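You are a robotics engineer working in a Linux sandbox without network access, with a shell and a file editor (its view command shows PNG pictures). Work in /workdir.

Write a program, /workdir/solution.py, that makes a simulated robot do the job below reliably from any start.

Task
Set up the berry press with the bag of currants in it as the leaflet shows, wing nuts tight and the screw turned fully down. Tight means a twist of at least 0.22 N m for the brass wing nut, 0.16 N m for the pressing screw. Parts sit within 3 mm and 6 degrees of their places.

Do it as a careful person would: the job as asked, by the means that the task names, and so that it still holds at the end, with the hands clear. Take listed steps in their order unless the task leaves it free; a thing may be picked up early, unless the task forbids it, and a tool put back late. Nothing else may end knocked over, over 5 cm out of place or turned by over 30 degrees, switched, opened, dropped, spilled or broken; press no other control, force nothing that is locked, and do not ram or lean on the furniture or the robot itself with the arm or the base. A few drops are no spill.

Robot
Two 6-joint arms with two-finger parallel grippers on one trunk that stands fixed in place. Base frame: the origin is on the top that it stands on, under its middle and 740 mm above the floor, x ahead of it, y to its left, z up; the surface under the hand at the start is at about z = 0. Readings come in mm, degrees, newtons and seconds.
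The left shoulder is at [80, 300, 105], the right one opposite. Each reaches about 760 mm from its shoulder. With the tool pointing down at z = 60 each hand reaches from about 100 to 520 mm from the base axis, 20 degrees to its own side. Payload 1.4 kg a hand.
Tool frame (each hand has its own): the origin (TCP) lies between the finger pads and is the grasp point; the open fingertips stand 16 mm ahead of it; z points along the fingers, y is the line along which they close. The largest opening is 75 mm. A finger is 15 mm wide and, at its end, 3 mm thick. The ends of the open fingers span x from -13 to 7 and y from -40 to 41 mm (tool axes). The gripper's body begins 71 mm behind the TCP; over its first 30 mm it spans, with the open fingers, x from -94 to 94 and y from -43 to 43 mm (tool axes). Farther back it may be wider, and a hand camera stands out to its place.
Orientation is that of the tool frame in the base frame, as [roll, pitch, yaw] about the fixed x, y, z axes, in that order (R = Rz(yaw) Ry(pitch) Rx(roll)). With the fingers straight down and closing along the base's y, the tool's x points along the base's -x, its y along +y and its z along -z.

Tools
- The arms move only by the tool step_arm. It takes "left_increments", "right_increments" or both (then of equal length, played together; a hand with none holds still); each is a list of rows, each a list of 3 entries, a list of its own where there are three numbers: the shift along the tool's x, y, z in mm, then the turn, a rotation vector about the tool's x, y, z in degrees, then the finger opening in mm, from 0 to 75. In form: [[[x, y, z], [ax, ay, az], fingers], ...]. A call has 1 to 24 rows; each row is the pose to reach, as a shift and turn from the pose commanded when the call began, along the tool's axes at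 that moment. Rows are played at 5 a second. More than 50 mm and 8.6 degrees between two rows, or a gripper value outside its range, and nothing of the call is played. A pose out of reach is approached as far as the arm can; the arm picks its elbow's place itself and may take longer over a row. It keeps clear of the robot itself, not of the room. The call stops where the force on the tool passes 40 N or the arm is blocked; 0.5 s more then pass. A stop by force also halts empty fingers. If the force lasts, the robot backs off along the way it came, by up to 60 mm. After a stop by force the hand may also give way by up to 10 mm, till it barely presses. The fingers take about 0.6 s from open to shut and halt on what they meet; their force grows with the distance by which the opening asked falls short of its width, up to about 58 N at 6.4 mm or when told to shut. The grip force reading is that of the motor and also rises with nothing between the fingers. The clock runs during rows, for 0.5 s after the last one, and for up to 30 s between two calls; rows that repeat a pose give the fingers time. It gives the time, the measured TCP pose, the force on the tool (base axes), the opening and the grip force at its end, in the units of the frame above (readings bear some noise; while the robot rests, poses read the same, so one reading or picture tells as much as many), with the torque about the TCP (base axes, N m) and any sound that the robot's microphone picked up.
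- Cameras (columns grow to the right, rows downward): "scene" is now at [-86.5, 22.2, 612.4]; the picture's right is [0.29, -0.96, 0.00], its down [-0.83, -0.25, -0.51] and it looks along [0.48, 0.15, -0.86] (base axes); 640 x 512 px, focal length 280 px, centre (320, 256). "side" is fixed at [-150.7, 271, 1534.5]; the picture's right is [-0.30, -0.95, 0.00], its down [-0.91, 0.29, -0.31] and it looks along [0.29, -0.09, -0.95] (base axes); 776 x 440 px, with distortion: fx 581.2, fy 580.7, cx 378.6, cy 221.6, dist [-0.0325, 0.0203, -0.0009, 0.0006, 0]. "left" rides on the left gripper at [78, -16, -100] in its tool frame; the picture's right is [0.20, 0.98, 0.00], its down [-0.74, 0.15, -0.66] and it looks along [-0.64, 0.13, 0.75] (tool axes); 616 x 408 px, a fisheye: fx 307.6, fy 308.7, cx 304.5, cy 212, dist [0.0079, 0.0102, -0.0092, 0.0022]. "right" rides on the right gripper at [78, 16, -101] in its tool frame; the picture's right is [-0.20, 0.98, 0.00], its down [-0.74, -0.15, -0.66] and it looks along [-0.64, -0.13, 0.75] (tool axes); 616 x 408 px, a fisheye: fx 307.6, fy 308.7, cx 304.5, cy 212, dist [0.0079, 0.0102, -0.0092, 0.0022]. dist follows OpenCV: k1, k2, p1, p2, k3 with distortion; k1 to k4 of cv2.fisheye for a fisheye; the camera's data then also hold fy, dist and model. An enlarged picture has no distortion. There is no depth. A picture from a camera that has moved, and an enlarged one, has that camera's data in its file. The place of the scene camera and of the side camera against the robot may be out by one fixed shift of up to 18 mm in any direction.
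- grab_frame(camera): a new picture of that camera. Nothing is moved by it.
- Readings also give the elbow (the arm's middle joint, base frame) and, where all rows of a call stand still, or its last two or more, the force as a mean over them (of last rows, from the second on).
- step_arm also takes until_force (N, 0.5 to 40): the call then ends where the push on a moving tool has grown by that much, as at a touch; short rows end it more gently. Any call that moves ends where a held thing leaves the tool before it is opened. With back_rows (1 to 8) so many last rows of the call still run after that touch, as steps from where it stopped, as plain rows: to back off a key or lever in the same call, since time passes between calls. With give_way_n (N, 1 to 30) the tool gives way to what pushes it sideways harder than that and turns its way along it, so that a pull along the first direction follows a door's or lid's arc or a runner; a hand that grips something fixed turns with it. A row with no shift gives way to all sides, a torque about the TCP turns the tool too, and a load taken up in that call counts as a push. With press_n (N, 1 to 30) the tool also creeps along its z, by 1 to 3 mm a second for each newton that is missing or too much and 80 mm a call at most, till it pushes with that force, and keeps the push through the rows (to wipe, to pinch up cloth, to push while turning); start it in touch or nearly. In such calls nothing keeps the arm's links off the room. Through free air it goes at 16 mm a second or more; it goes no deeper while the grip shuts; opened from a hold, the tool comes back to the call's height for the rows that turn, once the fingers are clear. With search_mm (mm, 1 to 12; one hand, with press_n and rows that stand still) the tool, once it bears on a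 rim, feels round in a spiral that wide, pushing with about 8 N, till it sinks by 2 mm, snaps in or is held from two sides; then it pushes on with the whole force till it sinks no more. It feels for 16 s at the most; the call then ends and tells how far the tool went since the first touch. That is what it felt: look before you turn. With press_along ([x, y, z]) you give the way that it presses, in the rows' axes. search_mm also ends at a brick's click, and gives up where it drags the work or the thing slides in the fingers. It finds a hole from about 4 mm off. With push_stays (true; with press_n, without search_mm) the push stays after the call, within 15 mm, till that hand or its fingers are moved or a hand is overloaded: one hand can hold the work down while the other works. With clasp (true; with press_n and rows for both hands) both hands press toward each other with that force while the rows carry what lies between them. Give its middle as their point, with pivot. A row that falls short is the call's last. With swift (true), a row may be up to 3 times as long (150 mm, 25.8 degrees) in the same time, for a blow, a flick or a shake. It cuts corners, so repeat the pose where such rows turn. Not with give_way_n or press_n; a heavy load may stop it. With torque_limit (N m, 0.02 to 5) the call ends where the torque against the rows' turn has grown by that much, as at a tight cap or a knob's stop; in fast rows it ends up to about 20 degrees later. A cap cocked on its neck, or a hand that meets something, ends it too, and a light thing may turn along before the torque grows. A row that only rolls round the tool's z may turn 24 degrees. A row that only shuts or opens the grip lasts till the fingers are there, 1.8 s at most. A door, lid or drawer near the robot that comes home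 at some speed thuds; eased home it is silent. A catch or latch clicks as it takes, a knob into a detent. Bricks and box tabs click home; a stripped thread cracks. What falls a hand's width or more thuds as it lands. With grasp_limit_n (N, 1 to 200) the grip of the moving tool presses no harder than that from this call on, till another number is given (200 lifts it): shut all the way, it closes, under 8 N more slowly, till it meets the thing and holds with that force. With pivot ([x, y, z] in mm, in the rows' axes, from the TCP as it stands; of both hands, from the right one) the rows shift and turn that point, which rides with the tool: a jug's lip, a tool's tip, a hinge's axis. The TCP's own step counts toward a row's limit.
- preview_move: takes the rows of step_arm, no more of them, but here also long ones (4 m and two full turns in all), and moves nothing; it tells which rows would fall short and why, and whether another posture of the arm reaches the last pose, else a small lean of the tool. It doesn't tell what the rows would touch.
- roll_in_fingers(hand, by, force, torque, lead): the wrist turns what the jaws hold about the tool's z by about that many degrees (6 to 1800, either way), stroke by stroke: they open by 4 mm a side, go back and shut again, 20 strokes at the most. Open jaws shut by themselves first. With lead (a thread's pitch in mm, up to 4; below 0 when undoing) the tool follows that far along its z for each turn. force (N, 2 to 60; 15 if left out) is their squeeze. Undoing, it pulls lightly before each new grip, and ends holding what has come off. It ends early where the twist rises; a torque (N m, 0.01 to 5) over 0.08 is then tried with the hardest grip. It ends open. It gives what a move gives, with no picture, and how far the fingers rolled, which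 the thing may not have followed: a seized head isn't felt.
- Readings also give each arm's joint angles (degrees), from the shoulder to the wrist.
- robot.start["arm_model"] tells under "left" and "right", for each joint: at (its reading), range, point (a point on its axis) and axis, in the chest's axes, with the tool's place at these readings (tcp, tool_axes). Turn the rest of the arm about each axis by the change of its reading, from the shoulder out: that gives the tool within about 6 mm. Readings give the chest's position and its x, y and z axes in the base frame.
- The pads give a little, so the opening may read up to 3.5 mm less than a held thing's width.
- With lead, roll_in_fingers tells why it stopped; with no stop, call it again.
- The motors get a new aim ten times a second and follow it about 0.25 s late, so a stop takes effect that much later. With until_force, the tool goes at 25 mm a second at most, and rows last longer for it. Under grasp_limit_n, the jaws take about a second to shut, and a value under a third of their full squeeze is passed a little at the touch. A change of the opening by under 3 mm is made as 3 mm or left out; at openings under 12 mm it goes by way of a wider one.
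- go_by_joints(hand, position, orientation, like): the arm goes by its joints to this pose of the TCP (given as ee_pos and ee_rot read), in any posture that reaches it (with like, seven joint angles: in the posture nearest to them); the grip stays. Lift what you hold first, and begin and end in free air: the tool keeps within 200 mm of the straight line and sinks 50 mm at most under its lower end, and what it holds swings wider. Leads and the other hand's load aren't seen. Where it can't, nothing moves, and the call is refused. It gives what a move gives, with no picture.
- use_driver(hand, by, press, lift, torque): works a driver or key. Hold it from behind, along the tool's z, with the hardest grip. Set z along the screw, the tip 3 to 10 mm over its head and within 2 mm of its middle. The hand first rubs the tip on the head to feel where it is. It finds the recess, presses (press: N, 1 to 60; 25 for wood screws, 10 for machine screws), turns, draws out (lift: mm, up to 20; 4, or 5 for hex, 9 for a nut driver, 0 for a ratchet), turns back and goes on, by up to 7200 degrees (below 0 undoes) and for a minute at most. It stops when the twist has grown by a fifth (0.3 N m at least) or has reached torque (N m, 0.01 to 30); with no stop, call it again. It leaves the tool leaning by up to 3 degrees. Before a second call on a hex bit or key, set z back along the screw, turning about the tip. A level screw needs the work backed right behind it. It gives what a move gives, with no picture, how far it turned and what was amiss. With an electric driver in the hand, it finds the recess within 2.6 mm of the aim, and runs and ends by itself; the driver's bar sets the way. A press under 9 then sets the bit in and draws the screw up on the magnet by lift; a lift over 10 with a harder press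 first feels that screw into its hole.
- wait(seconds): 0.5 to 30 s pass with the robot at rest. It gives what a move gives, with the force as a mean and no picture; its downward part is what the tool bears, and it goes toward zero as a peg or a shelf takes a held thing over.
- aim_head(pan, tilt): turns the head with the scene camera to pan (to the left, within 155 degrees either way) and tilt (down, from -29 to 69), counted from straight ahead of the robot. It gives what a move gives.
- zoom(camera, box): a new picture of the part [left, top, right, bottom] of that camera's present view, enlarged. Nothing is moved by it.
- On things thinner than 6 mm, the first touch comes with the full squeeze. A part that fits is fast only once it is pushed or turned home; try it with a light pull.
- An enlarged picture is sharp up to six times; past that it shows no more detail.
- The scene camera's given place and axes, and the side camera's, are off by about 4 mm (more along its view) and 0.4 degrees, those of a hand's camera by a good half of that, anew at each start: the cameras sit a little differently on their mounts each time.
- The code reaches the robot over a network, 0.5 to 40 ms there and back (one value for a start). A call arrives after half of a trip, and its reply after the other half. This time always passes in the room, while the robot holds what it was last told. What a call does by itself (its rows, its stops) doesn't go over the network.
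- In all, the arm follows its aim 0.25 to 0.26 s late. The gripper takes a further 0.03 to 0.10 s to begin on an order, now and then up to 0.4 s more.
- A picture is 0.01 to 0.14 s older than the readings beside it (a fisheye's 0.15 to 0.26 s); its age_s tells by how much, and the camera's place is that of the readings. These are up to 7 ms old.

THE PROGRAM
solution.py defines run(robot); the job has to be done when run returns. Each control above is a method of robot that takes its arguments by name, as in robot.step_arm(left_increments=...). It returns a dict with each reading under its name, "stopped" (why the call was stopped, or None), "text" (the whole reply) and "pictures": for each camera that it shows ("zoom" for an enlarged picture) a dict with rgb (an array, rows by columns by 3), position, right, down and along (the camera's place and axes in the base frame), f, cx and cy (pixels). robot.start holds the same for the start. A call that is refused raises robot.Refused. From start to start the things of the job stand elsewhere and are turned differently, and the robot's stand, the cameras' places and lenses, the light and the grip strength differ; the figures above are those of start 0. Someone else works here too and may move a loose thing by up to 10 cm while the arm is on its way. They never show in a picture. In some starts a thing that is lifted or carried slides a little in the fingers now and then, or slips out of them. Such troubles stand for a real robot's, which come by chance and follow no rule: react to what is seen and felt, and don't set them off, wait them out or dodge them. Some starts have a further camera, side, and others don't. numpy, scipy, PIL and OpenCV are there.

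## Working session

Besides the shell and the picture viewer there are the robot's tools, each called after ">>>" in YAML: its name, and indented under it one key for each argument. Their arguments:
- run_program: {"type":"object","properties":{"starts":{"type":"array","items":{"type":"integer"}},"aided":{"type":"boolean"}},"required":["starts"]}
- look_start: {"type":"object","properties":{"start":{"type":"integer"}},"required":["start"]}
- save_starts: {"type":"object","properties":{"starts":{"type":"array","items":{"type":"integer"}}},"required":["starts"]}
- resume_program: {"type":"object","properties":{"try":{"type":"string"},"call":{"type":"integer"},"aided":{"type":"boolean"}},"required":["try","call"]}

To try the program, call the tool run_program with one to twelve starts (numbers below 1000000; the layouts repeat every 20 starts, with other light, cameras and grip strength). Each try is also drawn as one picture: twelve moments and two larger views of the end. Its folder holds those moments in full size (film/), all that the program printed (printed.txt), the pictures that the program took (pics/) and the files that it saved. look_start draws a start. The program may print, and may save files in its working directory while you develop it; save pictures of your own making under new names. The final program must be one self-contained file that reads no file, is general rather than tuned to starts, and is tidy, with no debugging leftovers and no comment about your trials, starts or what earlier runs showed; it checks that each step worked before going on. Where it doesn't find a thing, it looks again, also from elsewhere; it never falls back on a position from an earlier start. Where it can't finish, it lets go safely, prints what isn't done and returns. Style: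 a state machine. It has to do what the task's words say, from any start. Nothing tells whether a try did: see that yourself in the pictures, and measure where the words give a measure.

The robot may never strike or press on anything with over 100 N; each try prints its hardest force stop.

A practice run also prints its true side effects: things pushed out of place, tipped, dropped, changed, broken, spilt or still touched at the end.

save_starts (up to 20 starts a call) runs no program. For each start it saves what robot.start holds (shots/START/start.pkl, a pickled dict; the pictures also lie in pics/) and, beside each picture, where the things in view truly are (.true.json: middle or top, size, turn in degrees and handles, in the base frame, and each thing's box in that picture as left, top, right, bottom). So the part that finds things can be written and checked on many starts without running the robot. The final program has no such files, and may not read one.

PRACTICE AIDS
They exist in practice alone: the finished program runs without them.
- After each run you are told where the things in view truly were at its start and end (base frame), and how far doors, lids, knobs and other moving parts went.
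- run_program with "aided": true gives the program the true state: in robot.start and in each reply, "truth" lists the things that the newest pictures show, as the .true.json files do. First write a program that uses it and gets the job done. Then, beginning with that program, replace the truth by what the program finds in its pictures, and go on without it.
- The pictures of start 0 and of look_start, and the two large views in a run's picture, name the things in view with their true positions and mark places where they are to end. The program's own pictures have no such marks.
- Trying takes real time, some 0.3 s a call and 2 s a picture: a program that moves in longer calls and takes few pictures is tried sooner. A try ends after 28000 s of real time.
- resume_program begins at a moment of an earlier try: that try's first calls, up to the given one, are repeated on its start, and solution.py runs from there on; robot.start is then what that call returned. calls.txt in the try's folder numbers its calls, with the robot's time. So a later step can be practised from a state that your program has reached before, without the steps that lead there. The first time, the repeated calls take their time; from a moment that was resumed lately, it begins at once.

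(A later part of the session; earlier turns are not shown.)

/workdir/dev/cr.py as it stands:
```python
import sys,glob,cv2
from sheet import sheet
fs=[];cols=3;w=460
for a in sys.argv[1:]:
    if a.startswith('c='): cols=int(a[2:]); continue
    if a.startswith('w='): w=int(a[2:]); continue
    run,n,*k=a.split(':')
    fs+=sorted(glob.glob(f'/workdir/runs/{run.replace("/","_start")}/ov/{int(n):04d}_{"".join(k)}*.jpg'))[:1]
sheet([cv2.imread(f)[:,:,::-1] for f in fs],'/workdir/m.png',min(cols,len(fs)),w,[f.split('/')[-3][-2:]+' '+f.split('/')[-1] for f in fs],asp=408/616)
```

```bash
cd /workdir/dev && export OMP_NUM_THREADS=1 && python3 cr.py 045/91:317:disc_ok 045/91:320:disc_ok 045/91:354:disc_ok c=2 w=616; cat src/g_eyes.py
```

```text
# ---------------------------------------------------------------------------------- seeing

GOOD_MATCH, FAIR_MATCH, SURE_MATCH, CONVINCING = 0.42, 0.5, 0.55, 0.68
LIKELY, LEAST_TINT = 0.3, 0.25
HEAD_PLAY, LUG_PLAY = 3, (1.2, 1.2, 1.8, 1.8)
LEANING = np.array([3, 3, 3, 6, 6, 6])
LEDGES = (0, 10, 40, 105, 127)
TILES = tuple((x, y) for y in range(600, -601, -300) for x in (190, 490))
SWEEP = ((450, 180), (480, 450), (330, 680), (100, 600), (250, 420), (150, 150))


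def model_noise(shape, pose):
    """The covariance of a body's twist that the flaws of its model leave, most along the line of sight."""
    sight = shape.centre - inv(pose)[:3, 3]
    noise = np.diag([0.2 ** 2] * 3 + [np.degrees(0.15 / shape.radius) ** 2] * 3)
    noise[:3, :3] += np.outer(sight, sight) * (0.15 / shape.radius) ** 2
    lever = np.eye(6)
    lever[:3, 3:] = np.radians(np.cross(np.eye(3), shape.centre))
    return lever @ noise @ lever.T


def on_top(spread, turned):
    """The sigmas of a thing that can slide on what it stands on."""
    return np.array([spread, spread, 0, 0, 0, turned])


@dataclass
class Guess:
    """Where a picture suggests that a thing lies: flat on the table, or leaning on something."""
    score: float
    pose: np.ndarray
    picture: Picture
    leaning: bool = False
    quality: float = 0


def best_of(guesses, count, possible, least=LIKELY):
    """So many of the guesses with the highest scores, among those whose poses are possible."""
    ranked = sorted((guess for guess in guesses if guess.score > least), key=lambda guess: -guess.score)
    return list(itertools.islice((guess for guess in ranked if possible(guess.pose)), count))


class Eyes:
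    """Finds and measures things in pictures, and tells the belief."""

    def __init__(self, rig):
        self.rig, self.belief = rig, rig.belief
        self.doubtful = set()

    def cover(self, picture, but=()):
        """A test for points, in the camera's axes, that the robot or a thing hides."""
        eye = inv(self.belief.eye(picture))
        bodies = [(kind_of(name).shape, eye @ self.belief.pose(name)) for name in self.belief.places if name not in but]
        bodies += [(gripper_shape(round(self.rig.gap[hand])), eye @ self.belief.pose(hand)) for hand in SIDE]
        bodies.append((MAST, eye))
        centres, radii = [], []
        for hand in SIDE:
            points, sizes = balls_at(hand, 0, self.belief.frames(hand))
            thick = sizes > (40 if hand == picture.camera else 14.5)
            centres.append(apply(eye, points[thick]))
            radii.append(sizes[thick])
        return lambda points: hidden(points, bodies) | behind_balls(points, np.vstack(centres), np.concatenate(radii))

    def match(self, picture, name):
        """The best fit of a thing near where it is expected, with what the filter needs to use it."""
        pose, slopes = self.belief.linearise(
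            lambda state: inv(self.belief.eye(picture, state)) @ self.belief.pose(name, state))
        shape = kind_of(name).shape
        noise = model_noise(shape, pose)
        covariance = slopes @ self.belief.covariance @ slopes.T + noise
        found = Fit(picture, shape, pose, covariance, self.cover(picture, [name])).best()
        if found and not kind_of(name).period:
            found.information[5] = found.information[:, 5] = 0
        return found, pose, slopes, noise

    def tints(self, picture, name, pose=None):
        """How much a thing shows of each of its colours, the most telling first; NaN if too little of it is in view."""
        kind = kind_of(name)
        pose = inv(self.belief.eye(picture)) @ self.belief.pose(name) if pose is None else pose
        surface = kind.shape.cloud(kind.shape.radius / 16)
        points, colours = apply(pose, surface), kind.colours(surface)
        pixels = picture.project(points)
        seen = picture.shows(pixels) & ~self.cover(picture, [name])(points) & ~hidden(points, [(kind.shape, pose)])
        columns, rows = pixels[seen].round().astype(int).T
        shares = [picture.colours[colour, rows, columns][colours[seen] == colour] for colour in np.unique(colours)]
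        return [share.mean() for share in shares if len(share) >= 12] or [np.nan] if kind.colour else [1]

    def credit(self, picture, name, found):
        """How well a fit bears a thing out: by its edges, by how much of it is in view, and by its colours."""
        tints = self.tints(picture, name, found.pose) if found else [0]
        if tints[0] > LEAST_TINT:
            flaws = 0.6 * max(0.6 - found.in_view, 0) + 0.06 * (tints[-1] < LEAST_TINT)
            return found.quality / kind_of(name).clarity - flaws
        return 0

    def absorb(self, found, pose, slopes, noise):
        noise = noise + np.linalg.inv(found.information + 1e-4 * np.eye(6))
        self.belief.observe(slopes, untwist(inv(pose) @ found.pose), noise)

    def measure(self, picture, name, doubt=None, least=GOOD_MATCH):
        """Refine a thing's place from a picture. With doubt, it may have moved that much. Says if it was seen."""
        before = self.belief.covariance.copy()
        if doubt is not None:
            self.belief.loosen(name, doubt)
        match = self.match(picture, name)
        if match[0] is None or match[0].quality < least * kind_of(name).clarity:
            self.belief.covariance = before
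            return False
        self.absorb(*match)
        return True

    def lugs_round(self, name):
        """For a pin that is down in the basket's lugs, each half and the point of its lugs."""
        poses = {half: self.belief.relative(name, half) for half in self.belief.places if half.startswith("half")}
        return {half: (0, np.copysign(LUG_SPACING, pose[1, 3])) for half, pose in poses.items()
                if name.startswith("pin") and tilt_of(pose) < 15
                and (abs(abs(pose[:3, 3]) - (0, LUG_SPACING, TOP_LUG - PIN_SHAFT)) < (8, 8, 14)).all()}

    def follow(self, picture, name, doubt, most):
        """Measure a thing that has moved little, as a rule, but may have moved more.

        Of a pin in its lugs little more than the head is in view, so the lugs help to tell where it stands.
        """
        if lugs := self.lugs_round(name):
            self.belief.loosen(name, np.divide(most, 3))
            for half, point in lugs.items():
                self.belief.tie(name, half, point, LUG_PLAY)
            return self.measure(picture, name)
        clarity = kind_of(name).clarity
        before, matches = self.belief.covariance.copy(), []
        for sigmas, handicap, in_view in ((np.zeros(6) if doubt is None else doubt, 0, 0), (most, 0.06, 0.15)):
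            self.belief.loosen(name, sigmas)
            match = self.match(picture, name)
            quality = match[0].quality - handicap if match[0] and match[0].in_view > in_view else 0
            matches.append((quality, sigmas, match))
            self.belief.covariance = before.copy()
            if quality > 0.62 * clarity:
                break
        quality, sigmas, match = max(matches, key=lambda entry: entry[0])
        if quality < GOOD_MATCH * clarity:
            return False
        self.belief.loosen(name, sigmas)
        self.absorb(*match)
        return True

    def mistaken(self, picture, name, fallen=False):
        """Turn a thing to that one of its likenesses which the picture bears out best. Says if it was wrong."""
        kind, place, before = kind_of(name), self.belief.places[name], self.belief.covariance.copy()
        remainder, turns = place.remainder, list(turn(Z, kind.likenesses))
        if fallen and kind is KINDS["half"]:
            turns.append(shift(z=HALF_HEIGHT) @ turn(X, 180))
        self.belief.loosen(name, on_top(1.5, 6))

        def quality(other):
            place.remainder = remainder @ other
            found = self.match(picture, name)[0]
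            return found.quality - 0.02 * (other is not HERE) if found else 0

        best = max([HERE, *turns], key=quality) if turns else HERE
        place.remainder = remainder @ best
        if best is HERE:
            self.belief.covariance = before
        else:
            self.measure(picture, name)
        return best is not HERE

    def glance(self, name, doubt=None):
        """Measure a thing in a close-up of the scene camera."""
        picture = self.rig.close_up(self.belief.middle(name), kind_of(name).shape.radius + 25)
        return self.measure(picture, name, doubt)

    def top_view(self, picture, centre, reach, margin=180, but=()):
        return TopView(picture, self.belief.eye(picture), self.cover(picture, but), centre, reach, margin)

    def suppose(self, name, guess):
        """Put a thing where it is guessed to be, and fit it to the picture."""
        self.belief.put(name, "table", guess.pose, LEANING if guess.leaning else on_top(5, 5))
        sight = self.belief.middle(name) - self.belief.eye(guess.picture)[:3, 3]
        self.belief.loosen_along(name, 12 * guess.leaning * sight / norm(sight))
        return self.match(guess.picture, name)

    def sift(self, name, guesses):
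        """Those guesses that their pictures bear out."""
        for guess in guesses:
            guess.quality = self.credit(guess.picture, name, self.suppose(name, guess)[0]) - 0.04 * guess.leaning
            del self.belief.places[name]
        return [guess for guess in guesses if guess.quality >= SURE_MATCH]

    def adopt(self, name, guesses):
        """Place a thing by the best of the guesses. Says if there is any."""
        if not guesses:
            return False
        guess = max(guesses, key=lambda guess: guess.score + guess.quality)
        match, picture = self.suppose(name, guess), guess.picture
        self.belief.loosen(name, on_top(40, 20))
        self.absorb(*match)
        self.mistaken(picture, name)
        self.belief.loosen(name, on_top(HEAD_PLAY, 1) * (picture.camera == "scene"))
        if guess.quality < CONVINCING and name in PARTS:
            self.doubtful.add(name)
        if name == "holder":
            self.look_into_holder(picture if picture.camera != "scene" else
                                  self.rig.close_up(self.belief.middle(name) + (0, 0, 20), 100))
        return True

    def identify(self, name, views):
        """Find a missing thing that lies in its usual way on the table."""
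        kind, others = kind_of(name), Surroundings(self.belief, name)
        guesses = [Guess(score, pose, view.picture) for view in views
                   for score, pose in view.search(kind, kind.lying(kind.rests[0]))]
        if self.adopt(name, self.sift(name, best_of(guesses, 5, others.admit))):
            for view in views:
                body = (kind.shape, inv(self.belief.eye(view.picture)) @ self.belief.pose(name))
                view.hide(lambda points: hidden(points, [body]))

    def discover(self, name, picture, point):
        """Look round a point for a missing thing, however it lies and whatever it lies on. Says if it was found."""
        kind, others = kind_of(name), Surroundings(self.belief, name)
        unlike = [other for other in self.belief.places if other == "press" or not kind.looks_like(kind_of(other))]
        view = self.top_view(picture, point, 180, but=unlike if kind.colour else ())

        def stable(pose):
            return others.support(pose, 14)

        guesses = [Guess(score, pose, picture, level > 0) for rest, level in itertools.product(kind.rests, LEDGES)
                   for score, pose in view.search(kind, kind.lying(rest, level))]
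        guesses = best_of(guesses, 20, stable, 0.6 * LIKELY)
        likely = best_of(guesses, 6, stable)
        good = self.sift(name, likely + [replace(guess, leaning=True) for guess in likely if not guess.leaning])
        if name != "holder" and all(guess.quality < CONVINCING for guess in good):
            spots = []
            for guess in guesses:
                spot = apply(guess.pose, [kind.shape.centre])[0]
                apart = all(norm(view.seen_at(spot, 0) - view.seen_at(other, 0)) > 40 for other, _ in spots)
                if apart and len(spots) < 2:
                    spots.append((spot, apply(guess.pose, kind.shape.corners)[:, 2].min()))
            leaning = [Guess(*view.search_cell(kind, kind.lying(attitude, level), spot, 24)[0], picture, True)
                       for spot, level in spots for attitude in kind.attitudes]
            good += self.sift(name, best_of(leaning, 8, stable))
        return self.adopt(name, good)

    def identify_missing(self, views):
        for name in THINGS:
            if name in self.belief.missing and ("holder" in self.belief.places or not name.startswith("pin")):
                self.identify(name, views)

    def take_stock(self, picture, point):
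        """Measure the loose things round a point, forget those that have plainly gone, and look into the holder."""
        for name in THINGS[1:]:
            place = self.belief.places.get(name)
            if place and place.parent == "table" and norm(self.belief.middle(name) - point) < 250:
                seen = self.measure(picture, name, on_top(2, 2), SURE_MATCH)
                if not seen and self.tints(picture, name)[0] < LEAST_TINT / 2:
                    self.belief.forget(name)
                elif name == "holder":
                    self.look_into_holder(picture)

    def choose(self, picture, name, parent, poses, sigmas, least=SURE_MATCH):
        """Place a thing at that one of the poses on its parent which the picture bears out best. Says if any is."""
        def quality(pose):
            self.belief.put(name, parent, pose, sigmas)
            found = self.match(picture, name)[0]
            return found.quality if found else 0

        self.belief.put(name, parent, max(poses, key=quality) if len(poses) > 1 else poses[0], sigmas)
        if not self.measure(picture, name, least=least) or self.tints(picture, name)[0] < LEAST_TINT:
            del self.belief.places[name]
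        return name in self.belief.places

    def look_into_holder(self, picture):
        """Find the pins in their holes, all the way down or not, and the screw if it stands in its own."""
        if not self.measure(picture, "holder", on_top(1, 1)):
            return
        pins = [name for name in self.belief.missing if name.startswith("pin")]
        taken = [self.belief.relative(name, "holder") for name in self.belief.places if name.startswith("pin")]
        for hole in PIN_HOLES:
            if pins and all(norm(pose[:2, 3] - hole[:2, 3]) > 10 for pose in taken):
                jammed = hole @ shift(z=np.arange(0, 36, 7))
                if (self.choose(picture, pins[0], "holder", [hole], (0.6, 0.6, 0.3, 1.5, 1.5, 0))
                        or self.choose(picture, pins[0], "holder", jammed, (1.2, 1.2, 2.5, 3, 3, 0), GOOD_MATCH)):
                    pins.pop(0)
        if "screw" in self.belief.missing:
            poses = SCREW_HOLE @ turn(Z, np.arange(0, 180, 30))
            self.choose(picture, "screw", "holder", poses, (0.7, 0.7, 0.3, 1.5, 1.5, 12), 0.65)

    def survey(self):
        """Set the scene camera right by the arms' feet, then find the things on the table."""
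        for hand in SIDE:
            self.belief.put("foot " + hand, "table", shift(*shoulder(hand)[:2, 3]), np.zeros(6))
            self.glance("foot " + hand)
        views = [self.top_view(self.rig.close_up((700, y, 60), 420), (800, y), 300, 500) for y in (-300, 300)]
        for name in ("leaflet", "basin"):
            if name not in self.belief.places:
                self.identify(name, views)
        self.identify_missing([self.top_view(self.rig.close_up((*tile, 20), 230), tile, 150) for tile in TILES])
```

```bash
cd /workdir/dev && cat src/i_job.py
```

```text
# ---------------------------------------------------------------------------------- the job

SLIP = np.array([1.5, 0.2, 1.5, 0.5, 3, 0.5])
SETTLING = np.array([1.5, 1.5, 2, 1, 1, 1])
PLACE_SHIFT, PLACE_TURN, LUG_MISS = 2.4, 4.5, 1.7
STRAY, HINDRANCE = 6, 16
NUT_TWIST, SCREW_TWIST = 0.36, 0.3
MOST_ATTEMPTS, MOST_TROUBLES, MOST_CORRECTIONS = 30, 9, 2
WRISTS = ((0, 0), (40, 70), (-40, 70), (-40, -70), (40, -70))
SET_DOWN = (Stop(25),)
CORRECTION = (Stop(1), Stop(0.8, 0.9, guided=False))


class Job:
    """The state machine. Each state is a method that returns the next one."""

    def __init__(self, robot):
        self.belief = Belief()
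        self.rig = Rig(robot, self.belief)
        self.eyes = Eyes(self.rig)
        self.done = {}
        self.attempts, self.troubles, self.corrections = Counter(), Counter(), Counter()
        self.name = self.move = self.way = self.hand = self.turning = self.held_gap = None
        self.banned = []

    @property
    def step(self):
        return next((step for step in STEPS if step.title not in self.done), None)

    @property
    def kind(self):
        return self.name.split()[0]

    @property
    def title(self):
        return self.step.title if self.step else "end"

    def run(self):
        state = self.begin
        while state:
            if state in (self.plan, self.hunt):
                self.attempts[self.title] += 1
                if self.attempts[self.title] > MOST_ATTEMPTS:
                    state = self.give_up
            try:
                state = state()
            except Trouble as trouble:
                state = self.react(state, trouble)

    def react(self, state, trouble):
        print(f"{self.title}: {trouble}")
        self.troubles[self.title] += 1
        if state == self.finish:
            return self.report
        if state == self.give_up or self.step is None:
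            return self.finish
        if self.troubles[self.title] > MOST_TROUBLES:
            return self.give_up
        return self.recover if "press" in self.belief.places else self.survey

    # ---- finding things

    def begin(self):
        for hand in SIDE:
            self.rig.travel(hand, [self.belief.joints[hand] - (0, 30, 0, 0, 0, 0), park_joints(hand)], [ROW_SHIFT] * 2)
        return self.survey

    def survey(self):
        self.eyes.survey()
        if "press" not in self.belief.places or not self.eyes.glance("press"):
            raise Trouble("the press is not to be seen")
        return self.calibrate

    def calibrate(self):
        """Learn each arm's errors by looking at the press in different postures."""
        for hand, wrist in itertools.product(SIDE, WRISTS):
            if picture := self.look_from(hand, self.belief.middle("press"), 270, wrist):
                self.eyes.measure(picture, "press")
        return self.sweep

    def sweep(self):
        """Make sure with the hands' cameras of what the head has seen poorly, and look for what it has not found."""
        for name in sorted(self.eyes.doubtful & self.belief.places.keys()):
            self.confirm(name, False)
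        for hand, (x, y) in itertools.product(reversed(SIDE), SWEEP):
            point = np.array([x, y * SIDE[hand], 0])
            if self.belief.missing and (picture := self.look_from(hand, point, 330)):
                self.eyes.take_stock(picture, point)
                self.eyes.identify_missing([self.eyes.top_view(picture, point, 170)])
        return self.plan

    def hunt(self):
        """The part is not where it was thought to be. It may have fallen into its place, or gone with the holder."""
        if self.belief.places[self.name].parent == "holder":
            self.name = "holder"
        over_seat = norm((inv(self.step.seat) @ self.belief.relative(self.name, "press"))[:2, 3]) < 40
        self.belief.forget(self.name)
        return self.audit if over_seat and self.seek_seated() else self.search

    def search(self):
        """Look for the missing part: from several sides where it was last seen, then farther and farther off."""
        centre = self.belief.last_seen.get(self.name, self.belief.middle("press")) * (1, 1, 0)
        near, far = hands_near(centre)
        lookouts = [(near, centre, WRISTS[0]), ("scene", centre, None), (near, centre, WRISTS[1]),
                    (near, centre, WRISTS[3]), (far, centre, WRISTS[0])]
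        lookouts += sorted([("scene", np.array([x, y, 0]), None) for x, y in TILES]
                           + [(hand, np.array([x, y * SIDE[hand], 0]), WRISTS[0]) for hand in SIDE for x, y in SWEEP],
                           key=lambda lookout: norm(lookout[1] - centre))
        for camera, point, wrist in lookouts:
            if camera == "scene":
                self.park()
            picture = self.look_from(camera, point, 330, wrist) if wrist else self.rig.close_up(point + (0, 0, 20), 250)
            if picture:
                self.eyes.take_stock(picture, point)
                if self.name in self.belief.places or self.eyes.discover(self.name, picture, point):
                    self.eyes.identify_missing([self.eyes.top_view(picture, point, 180)])
                    if self.confirm(self.name, self.belief.places[self.name].parent == "table" and self.name in PARTS):
                        return self.audit
        self.belief.last_seen[self.name] = centre
        raise Trouble(f"the {self.kind} is not to be seen")

    def confirm(self, name, fallen):
        """Look closely, from two sides, at a thing that seems to be found. Says if it is there; else forgets it."""
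        doubt, seen = LEANING if fallen else on_top(2, 3) * (self.belief.places[name].parent == "table"), []
        for hand, wrist in itertools.product(hands_near(self.belief.middle(name)), (WRISTS[2], WRISTS[4], WRISTS[0])):
            if sum(seen) == 2 or len(seen) == 3:
                break
            if picture := self.look_from(hand, self.belief.middle(name), 250, wrist):
                self.eyes.follow(picture, name, None, doubt / 3 if any(seen) else doubt)
                self.eyes.mistaken(picture, name, fallen)
                seen.append(self.eyes.credit(picture, name, self.eyes.match(picture, name)[0]) > GOOD_MATCH)
        stable = Surroundings(self.belief, name).support(self.belief.pose(name), 8)
        if sum(seen) < np.clip(len(seen), 1, 2) or not stable:
            self.belief.forget(name)
        return name in self.belief.places

    def audit(self):
        """The part is found. See if it is in its place, and if the basket has kept its own."""
        if self.nearly_seated(self.name) and not self.step.travel:
            self.done[self.title] = self.name
        titles = [title for title, name in self.done.items() if name.startswith(("half", "pin"))]
        picture = titles and self.overlook(self.belief.middle("press"))
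        for title in sorted(titles, key=self.done.get):
            if not self.watch(picture, self.done[title]) and "front pin" not in self.done:
                self.name = self.done.pop(title)
                return self.hunt
        return self.plan

    def look_from(self, hand, point, distance, wrist=WRISTS[0]):
        """A picture of a point from above, between a hand's open fingers. None if the hand can't get there."""
        joints = viewpoint(self.belief, hand, point, distance, wrist)
        if joints is None:
            return None
        self.take_hand(hand)
        self.rig.go(hand, joints, above_all=True)
        if self.rig.asked_gap[hand] < WIDE_OPEN:
            self.rig.grip(hand, WIDE_OPEN)
        return self.rig.picture(hand)

    def overlook(self, point):
        """A picture from above of a point of the press."""
        point = (*point[:2], max(point[2] + 20, 120))
        picture = self.look_from(self.hand, point, 230) or self.look_from(other_hand(self.hand), point, 230)
        return picture or self.rig.picture(self.hand)

    def seek_seated(self):
        """Look from above for the part in its place. Says if it is there."""
        picture = self.overlook((self.anchor() @ self.step.seat)[:3, 3])
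        self.eyes.measure(picture, "press")
        yaws = np.arange(0, 180, 30) if kind_of(self.name).period == 180 else [0]
        heights = np.arange(PIN_SHAFT // 4 * 4 * (self.kind == "pin"), -self.step.travel - 2, -4)
        offsets = list((shift(z=heights)[:, None] @ turn(Z, yaws)).reshape(-1, 4, 4))
        if self.kind in ("bag", "disc"):
            offsets += [kind_of(self.name).lying(turn(Z, way) @ turn(X, tilt) @ turn(Z, -way))
                        for way in range(0, 360, 45) for tilt in (9, 18, 27)]
        return self.find_seated(picture, np.array(offsets), FAIR_MATCH)

    def take_hand(self, hand):
        """Work with this hand from now on, the other being out of the way."""
        self.rig.park(other_hand(hand))
        self.hand = hand

    def park(self):
        for hand in SIDE:
            self.rig.park(hand)

    # ---- choosing a move

    def misfit(self, title):
        """The motion, in the press's axes, from a step's nearest seat to where its part is."""
        seats = next(step.seats for step in STEPS if step.title == title)
        pose = self.belief.relative(self.done[title], "press")
        return pose @ inv(seats[abs(wrap(yaw_of(seats) - yaw_of(pose))).argmin()])

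    def anchor(self, guided=True):
        """The axes in which the present step's seat is given: the press's, moved along with the guides."""
        pivot = shift(*self.step.seat[:3, 3])
        errors = [untwist(inv(pivot) @ self.misfit(guide) @ pivot) for guide in self.step.guides if guided]
        error = twist(np.mean(errors or [np.zeros(6)], 0) * self.step.shares)
        return self.belief.pose("press") @ pivot @ error @ inv(pivot)

    def target(self, stop):
        """The pose of the part at a stop of its way."""
        base = self.anchor(stop.guided or self.step.title == "right half") if self.move.final else HERE
        return base @ stop.offset @ self.move.seat

    def nearly_seated(self, name):
        """Whether a part is so near the present step's seat that it only has to be set right."""
        step, pose = self.step, inv(self.step.seat) @ self.belief.relative(name, "press")
        return (name.startswith(step.kind) and -step.travel - 6 < pose[2, 3] < step.way[1].up
                and norm(pose[:2, 3]) < (30 if step.kind == "half" else 9)
                and tilt_of(pose) < (2.5 if step.kind in ("grid", "half") else 15)
                and (step.kind != "half" or abs(yaw_of(pose)) < 45))

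    def plan(self):
        self.review()
        step = self.step
        if step is None:
            return self.finish
        names = [name for name in PARTS if name.startswith(step.kind) and name not in self.done.values()]
        known = [name for name in names if name in self.belief.places]
        if not known:
            self.name = "holder" if "holder" in self.belief.missing else names[0]
            return self.search
        seated = [name for name in known if self.nearly_seated(name)]
        if seated and step.travel:
            self.name = seated[0]
            return self.prepare_nut if step.kind == "nut" else self.prepare_screw
        self.way = CORRECTION if seated else step.way
        seats = self.anchor() @ step.seats
        if seated:
            turned = abs(wrap(yaw_of(seats) - yaw_of(self.belief.pose(seated[0]))))
            seats = seats[turned <= max(turned.min(), 20)]
        offsets = self.anchor() @ np.array([stop.offset for stop in self.way]) @ inv(self.anchor())
        for slack in (0,) if seated else (0, 4, 8)[:3 - self.troubles[step.title] % 3]:
            moves = {name: plan_move(self.belief, name, offsets @ seats[:, None], bool(seated), self.banned, slack)
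                     for name in seated or known}
            if any(moves.values()):
                break
        else:
            if seated and self.corrections[step.title]:
                self.done[step.title] = seated[0]
                return self.plan
            self.name = known[self.attempts[step.title] % len(known)]
            return self.shove
        self.name = min(filter(moves.get, moves), key=lambda name: moves[name].cost)
        self.move = moves[self.name]
        if self.move.final:
            self.move.seat = inv(self.way[-1].offset) @ inv(self.anchor()) @ self.move.seat
        else:
            self.way = SET_DOWN
        place = self.belief.places[self.name]
        place.remainder = place.remainder @ self.move.symmetry
        self.take_hand(self.move.hand)
        return self.approach

    def shove(self):
        """No hand can take the part as it lies. Push it to where there is more room."""
        loose = self.belief.places[self.name].parent == "table"
        found = loose and plan_shove(self.belief, self.name, self.attempts[self.title])
        if not found:
            raise Trouble(f"no hand can take the {self.kind} to its place")
        hand, tools = found
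        self.take_hand(hand)
        self.rig.asked_gap[hand] = 0
        self.rig.go(hand, self.belief.joints_for(hand, tools[0]))
        if self.look_at_pick(1):
            self.rig.glide(hand, tools[2], 40)
            self.rig.line(hand, self.rig.readings_for(hand, tools[3:]), 25, until_force=HINDRANCE)
            pushed = (self.belief.pose(hand) - tools[2])[:3, 3] * (1, 1, 0)
            self.rig.line(hand, shift(*-12 * pushed / (norm(pushed) + 1)) @ shift(z=[0, 45]) @ self.rig.read[hand], 40)
            self.belief.put(self.name, "table", shift(*pushed) @ self.belief.pose(self.name), LEANING)
        return self.hunt

    # ---- picking up

    def grasping(self, distance=0):
        return back_off(self.belief.pose(self.name) @ self.move.grasp.tool, distance, self.move.grasp.rise)

    def look_at_pick(self, doubt=0, picture=None):
        """Measure the part that is about to be taken, and what it stands in. Says if it was seen."""
        picture = picture or self.rig.picture(self.hand)
        parent = self.belief.places[self.name].parent
        if parent != "table":
            seen = self.eyes.measure(picture, parent, on_top(doubt, doubt) * (parent == "holder"))
            return self.eyes.measure(picture, self.name) or (seen and parent == "press")
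        return self.eyes.follow(picture, self.name, on_top(doubt, doubt), LEANING)

    def approach(self):
        self.rig.asked_gap[self.hand] = self.move.grasp.opening
        self.rig.go(self.hand, self.belief.joints_for(self.hand, self.grasping(HOVER)))
        picture = self.rig.picture(self.hand)
        if not self.look_at_pick(3, picture):
            return self.hunt
        if self.belief.places[self.name].parent == "table" and self.eyes.mistaken(picture, self.name):
            raise Trouble(f"the {self.kind} is turned otherwise than it seemed")
        return self.grasp

    def grasp(self):
        hand, grasp = self.hand, self.move.grasp
        self.rig.glide(hand, self.grasping(18), 40)
        if not self.look_at_pick(0.5):
< truncated lines 305-397 >
...on to the table, or as near to it as the hand gets."""
        height = apply(self.belief.pose(self.name), kind_of(self.name).shape.corners)[:, 2].min()
        self.rig.nudge(self.hand, (0, 0, -height), 25, until_force=HINDRANCE)
        self.look(SLIP / 3)
        return self.release

    def fit(self):
        if self.way is not CORRECTION and self.lug_gap() > 2 * LUG_MISS:
            return self.set_aside
        self.held_gap, trail = self.rig.gap[self.hand], []
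        for stop in self.way[1:]:
            trail.append(self.rig.read[self.hand])
            if not (self.steer(stop) if stop.tolerance else self.push(stop)):
                self.rig.line(self.hand, [self.rig.read[self.hand], *trail[::-1]], 40)
                raise Trouble(f"the {self.kind} does not go into its place")
        return self.release

    def release(self):
        hand, grasp = self.hand, self.move.grasp
        self.rig.relax(hand)
        self.rig.grip(hand, grasp.opening)
        self.belief.hand_on(self.name, "press" if self.move.final else "table", self.move.seat, ON_TOP, SETTLING)
        self.rig.glide(hand, back_off(self.belief.pose(hand), HOVER, grasp.rise))
        if self.move.final:
            return self.check
        usual = abs(tilt_of(self.move.seat) - tilt_of(kind_of(self.name).rests[0])) < 5
        return self.plan if usual and self.look_at_pick() else self.hunt

    # ---- checking

    def astray(self, step, name):
        """How far a part is from its place, as a share of what is put up with."""
        kind = kind_of(name)
        pose = inv(shift(z=-step.travel) @ step.seat) @ self.belief.relative(name, "press")
        turned = wrap(yaw_of(pose), kind.period) if kind.period and not step.travel else 0
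        middle = kind.shape.centre * (1 if step.kind == "half" else (0, 0, 1))
        shifted = (apply(pose, [middle])[0] - middle) * (1, 1, 0.7)
        return max(norm(shifted) / PLACE_SHIFT, np.hypot(turned, tilt_of(pose)) / PLACE_TURN)

    def lugs(self):
        """For both halves, how far the lugs that still have to be pinned are from their places."""
        sides = (1,) if "front pin" in self.done else (1, -1)
        lugs = np.array([(side * LUG_SPACING, 0, HALF_SEAT + TOP_LUG) for side in sides])
        return np.array([apply(self.misfit(title), lugs) - lugs for title in BASKET])[..., :2]

    def lug_gap(self):
        return norm(np.subtract(*self.lugs())).max() if self.step and self.step.kind == "pin" else 0

    def review(self):
        """Take up again a step whose part is not quite in its place, while it can still be got at."""
        count = len(self.done)
        if any(step.title not in self.done for step in STEPS[:count]):
            return
        last = STEPS[count - 1]
        steps = [step for step in STEPS[:count]
                 if step is last or step.kind == "pin" or step.kind == "half" and last.title == "back pin"]
        faults = [step.title for step in steps if not step.travel and self.astray(step, self.done[step.title]) > 1]
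        if self.lug_gap() > LUG_MISS:
            faults = [BASKET[k] for k in np.argsort(-norm(self.lugs()).max(1))] + faults
        for title in faults:
            if self.corrections[title] < MOST_CORRECTIONS:
                self.corrections[title] += 1
                del self.done[title]
                return

    def inspect(self, picture):
        """Measure the press, the basket and the present part. Says if that was seen."""
        self.eyes.measure(picture, "press")
        for name in sorted(self.done.values()):
            if name.startswith(("half", "pin")):
                self.watch(picture, name)
        return self.eyes.follow(picture, self.name, None, (2, 2, 8, 3, 3, 3))

    def check(self):
        """See that the part has come to rest in its place, and that those before it have kept theirs."""
        seen = self.inspect(self.rig.picture(self.hand))
        if self.kind == "pin":
            seen = self.inspect(self.overlook(self.belief.middle("press"))) or seen
        if not seen:
            return self.hunt
        if not self.step.travel:
            self.done[self.title] = self.name
        return self.plan

    # ---- turning the nuts

    def height_left(self):
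        return self.belief.relative(self.name, "press")[2, 3] - self.step.seat[2, 3] + self.step.travel

    def turned(self, degrees, pitch, doubt):
        """Note that the threaded part has been turned clockwise."""
        place = self.belief.places[self.name]
        place.remainder = place.remainder @ shift(z=-pitch * degrees / 360) @ turn(Z, -degrees)
        self.belief.loosen(self.name, (0.03, 0.03, 0.05 + pitch / 20, 0.05, 0.05, doubt))

    def find_seated(self, picture, offsets, least=GOOD_MATCH):
        """Look for the part in its place, at these offsets from its seat. Says if it is there."""
        poses = inv(self.belief.pose("press")) @ self.anchor() @ self.step.seat @ offsets
        sigmas = (0.5, 0.5, 1.5, 0.8, 0.8) if self.step.travel else (2.5, 2.5, 2, 3, 3)
        turning = 12 if kind_of(self.name).period else 0
        return self.eyes.choose(picture, self.name, "press", poses, (*sigmas, turning), least)

    def look_at_thread(self, afresh=False):
        picture = self.rig.picture(self.hand)
        self.eyes.measure(picture, "press")
        if afresh or not self.eyes.follow(picture, self.name, None, (0.5, 0.5, 2, 0.5, 0.5, 25)):
            yaws = yaw_of(self.belief.relative(self.name, "press")) + np.arange(0, 180, 30)
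            if not self.find_seated(picture, shift(z=self.height_left() - self.step.travel) @ turn(Z, yaws)):
                raise Trouble(f"the {self.kind} is not to be seen on its thread")

    def around(self, bearings, up=0):
        """The readings for the turning tool at bearings about the threaded part."""
        centre = shift(*self.belief.pose(self.name)[:3, 3])
        return self.rig.readings_for(self.hand, self.turning.tools(centre @ shift(z=up), bearings))

    def bearing(self):
        return self.turning.bearing(self.belief.pose(self.name), self.belief.pose(self.hand))

    def resistance(self):
        """The torque about the threaded part's axis that the tool meets in turning clockwise."""
        lever = (self.belief.pose(self.hand)[:3, 3] - self.belief.pose(self.name)[:3, 3]) / 1000
        return self.rig.reply[self.hand + "_moment"][2] + np.cross(lever, self.rig.force(self.hand))[2]

    def enter(self, bearing, gap):
        """Bring the turning tool down beside the threaded part."""
        self.take_hand(self.turning.hand)
        self.rig.grip(self.hand, gap, grasp_limit_n=10)
        self.rig.go(self.hand, solve(shoulder(self.hand), self.around(bearing, ENTRY_HEIGHT)))
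        self.look_at_thread(afresh=True)
        self.rig.line(self.hand, self.around(bearing), 40)
        self.rig.settle(self.hand)
        self.look_at_thread()

    def leave(self):
        """Let go of the threaded part, and count it as done if it is down."""
        self.rig.nudge(self.hand, (0, 0, ENTRY_HEIGHT), 40)
        self.look_at_thread()
        if self.height_left() > 2.5:
            raise Trouble(f"the {self.kind} is stuck {self.height_left():.0f} mm above its seat")
        if self.kind == "screw":
            self.inspect(self.overlook(self.belief.middle("press")))
        self.done[self.title] = self.name
        return self.plan

    def prepare_nut(self):
        self.turning = plan_strokes(self.belief, self.name, self.height_left())
        self.enter(self.turning.entry, NUT_OPENING)
        return self.wind

    def swing(self, end, stride, sink=0, **options):
        start = self.bearing()
        shares = np.r_[np.linspace(0, 1, int(abs(end - start) / stride) + 2)[1:], 1]
        return self.rig.play(self.hand, self.around(start + shares * (end - start), -sink * shares), **options)

    def wind(self):
        """One stroke: take the nut by its hub or across its wings, and swing round it."""
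        hand, turning = self.hand, self.turning
        if len(turning.drags) > MOST_STROKES:
            raise Trouble("the nut turns without getting tight")
        bearings = np.arange(turning.first, turning.last, -2)
        skews = abs(wrap(bearings - yaw_of(self.belief.pose(self.name)), 180))
        start = bearings[np.argmax((skews < 18) | (skews > 82))]
        self.swing(start, 7.5)
        self.rig.settle(hand)
        self.rig.grip(hand, 0, grasp_limit_n=60)
        start, stride = self.bearing(), 2.5 if self.height_left() < 1.3 else 7.5
        stopped = self.swing(turning.last, stride, NUT_PITCH * (start - turning.last) / 360, torque_limit=0.2)
        tight = stopped and self.height_left() < 3 and self.tighten_nut()
        if not stopped:
            turning.drags.append(self.resistance())
        self.turned(start - self.bearing(), NUT_PITCH, 5)
        self.rig.grip(hand, NUT_OPENING)
        if tight:
            self.swing(turning.entry, 7.5)
            return self.leave
        turning.drags += [0.1] * bool(stopped)
        self.look_at_thread()
        return self.wind

    def tighten_nut(self):
        """Twist on in small steps till the nut is tight. Says if it is."""
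        needed = NUT_TWIST + self.turning.drag
        pivot = shift(*self.belief.pose(self.name)[:3, 3] - self.rig.offset(self.hand))
        for _ in range(14):
            if self.resistance() > needed or self.bearing() < self.turning.last - 3:
                break
            if self.rig.line(self.hand, pivot @ turn(Z, -1.5) @ inv(pivot) @ self.rig.aim[self.hand], 20):
                break
        tight = self.resistance() > needed
        self.rig.line(self.hand, self.rig.read[self.hand], 20)
        return tight

    # ---- turning the screw

    def bar(self):
        """The bearing of that end of the screw's bar which is pushed away from the robot."""
        return self.turning.entry + wrap(yaw_of(self.belief.pose(self.name)) - self.turning.entry, 180)

    def prepare_screw(self):
        self.turning = plan_stirring(self.belief, self.name, self.height_left())
        self.enter(self.bar() + 55, 0)
        return self.stir

    def follow_bar(self):
        """Note how far the fingers have pushed the bar on."""
        ahead = wrap(yaw_of(self.belief.pose(self.name)) - self.bearing() + BAR_LEAD - 30, 180) + 30
        self.turned(max(ahead, 0), SCREW_PITCH, 4)

    def stir(self):
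        """Push the screw's bar round with the shut fingers, till it holds them back."""
        turning, bearing = self.turning, self.bearing()
        for _ in range(3):
            if len(turning.drags) > MOST_STIRS:
                raise Trouble("the screw turns without getting tight")
            angles = np.linspace(0, 40 if self.height_left() < 2.5 else 60, 4)[1:]
            stopped = self.rig.play(self.hand, self.around(bearing - angles, -SCREW_PITCH * angles / 360))
            bearing -= angles[-1]
            self.follow_bar()
            if stopped or wrap(self.bearing() - bearing) > 28:
                return self.tighten_screw
            turning.drags.append(self.resistance())
        self.look_at_thread()
        return self.stir

    def tighten_screw(self):
        """Push the bar on, away from the robot, where the fingers can't ride up on it, till the screw is tight."""
        hand = self.hand
        self.rig.line(hand, self.around(self.bearing() + 25), 40)
        self.look_at_thread()
        if abs(wrap(self.bar() + 45 - self.bearing())) > 90:
            self.rig.nudge(hand, (0, 0, ENTRY_HEIGHT), 40)
            self.enter(self.bar() + 45, 0)
        start, needed = self.bar(), SCREW_TWIST + self.turning.drag
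        self.rig.line(hand, self.around(start + np.array([BAR_LEAD, 5])), 30)
        for _ in range(14):
            tangent = -turn(Z, self.bearing() - BAR_LEAD)[:3, 1]
            if self.resistance() > needed or wrap(start - self.bearing()) > 15 or self.rig.nudge(hand, 3.5 * tangent):
                break
        tight = self.resistance() > needed
        self.follow_bar()
        self.rig.line(hand, self.around(self.bearing() + 25), 40)
        if tight:
            return self.leave
        self.turning.drags += [self.turning.drag] * 5
        self.look_at_thread()
        return self.stir

    # ---- when something has gone wrong, and at the end

    def recover(self):
        hand = self.hand
        if hand and self.belief.held_by(hand):
            if not self.gripping():
                self.rig.pause(1)
                return self.hunt
            grasp = self.move.grasp
            if not self.look(SLIP):
                self.belief.put(self.name, hand, inv(grasp.tool), 2 * SLIP, inv(grasp.tool) @ grasp.frame)
                self.look(SLIP)
            if self.way is CORRECTION:
                return self.release
            self.rig.nudge(hand, (0, 0, 15))
            skew = norm(untwist(self.belief.relative(self.name, hand) @ grasp.tool)[3:])
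            firm = self.move.final and grasp.rise and skew < 12 and abs(self.rig.gap[hand] - grasp.width) < 5
            return self.carry if firm and self.troubles[self.title] % 3 else self.set_aside
        if hand and not self.rig.parked(hand):
            self.rig.relax(hand)
            self.rig.grip(hand, min(self.rig.gap[hand] + 20, WIDE_OPEN))
            self.rig.nudge(hand, (0, 0, 15))
        if self.name in self.belief.places and self.name not in self.done.values():
            if self.move:
                self.banned.append((self.move.hand, self.move.grasp))
            self.park()
            if self.troubles[self.title] % 2 == 0 or not self.eyes.glance(self.name, on_top(3, 10)):
                return self.hunt
        return self.plan

    def set_aside(self):
        """Put the held part down on the table, to take it afresh."""
        grasp = self.move.grasp
        self.banned.append((self.hand, grasp))
        frame = self.belief.relative(self.hand, self.name) @ inv(grasp.tool) @ grasp.frame
        move = plan_rest(self.belief, self.name, self.hand, replace(grasp, frame=frame))
        if move:
            self.move, self.way = replace(move, grasp=grasp), SET_DOWN
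        return self.carry

    def give_up(self):
        if self.hand and self.belief.held_by(self.hand) and self.gripping():
            self.set_aside()
            if self.carry() == self.set_down:
                self.set_down()
                self.release()
        return self.finish

    def finish(self):
        for hand in SIDE:
            if self.belief.held_by(hand):
                self.rig.grip(hand, WIDE_OPEN)
                del self.belief.places[self.belief.held_by(hand)]
        self.park()
        return self.report

    def report(self):
        undone = [step.title for step in STEPS
                  if step.title not in self.done or self.astray(step, self.done[step.title]) > 3 / PLACE_SHIFT]
        print("Not done: " + ", ".join(undone) if undone else "The press is set up.")


def run(robot):
    Job(robot).run()
```

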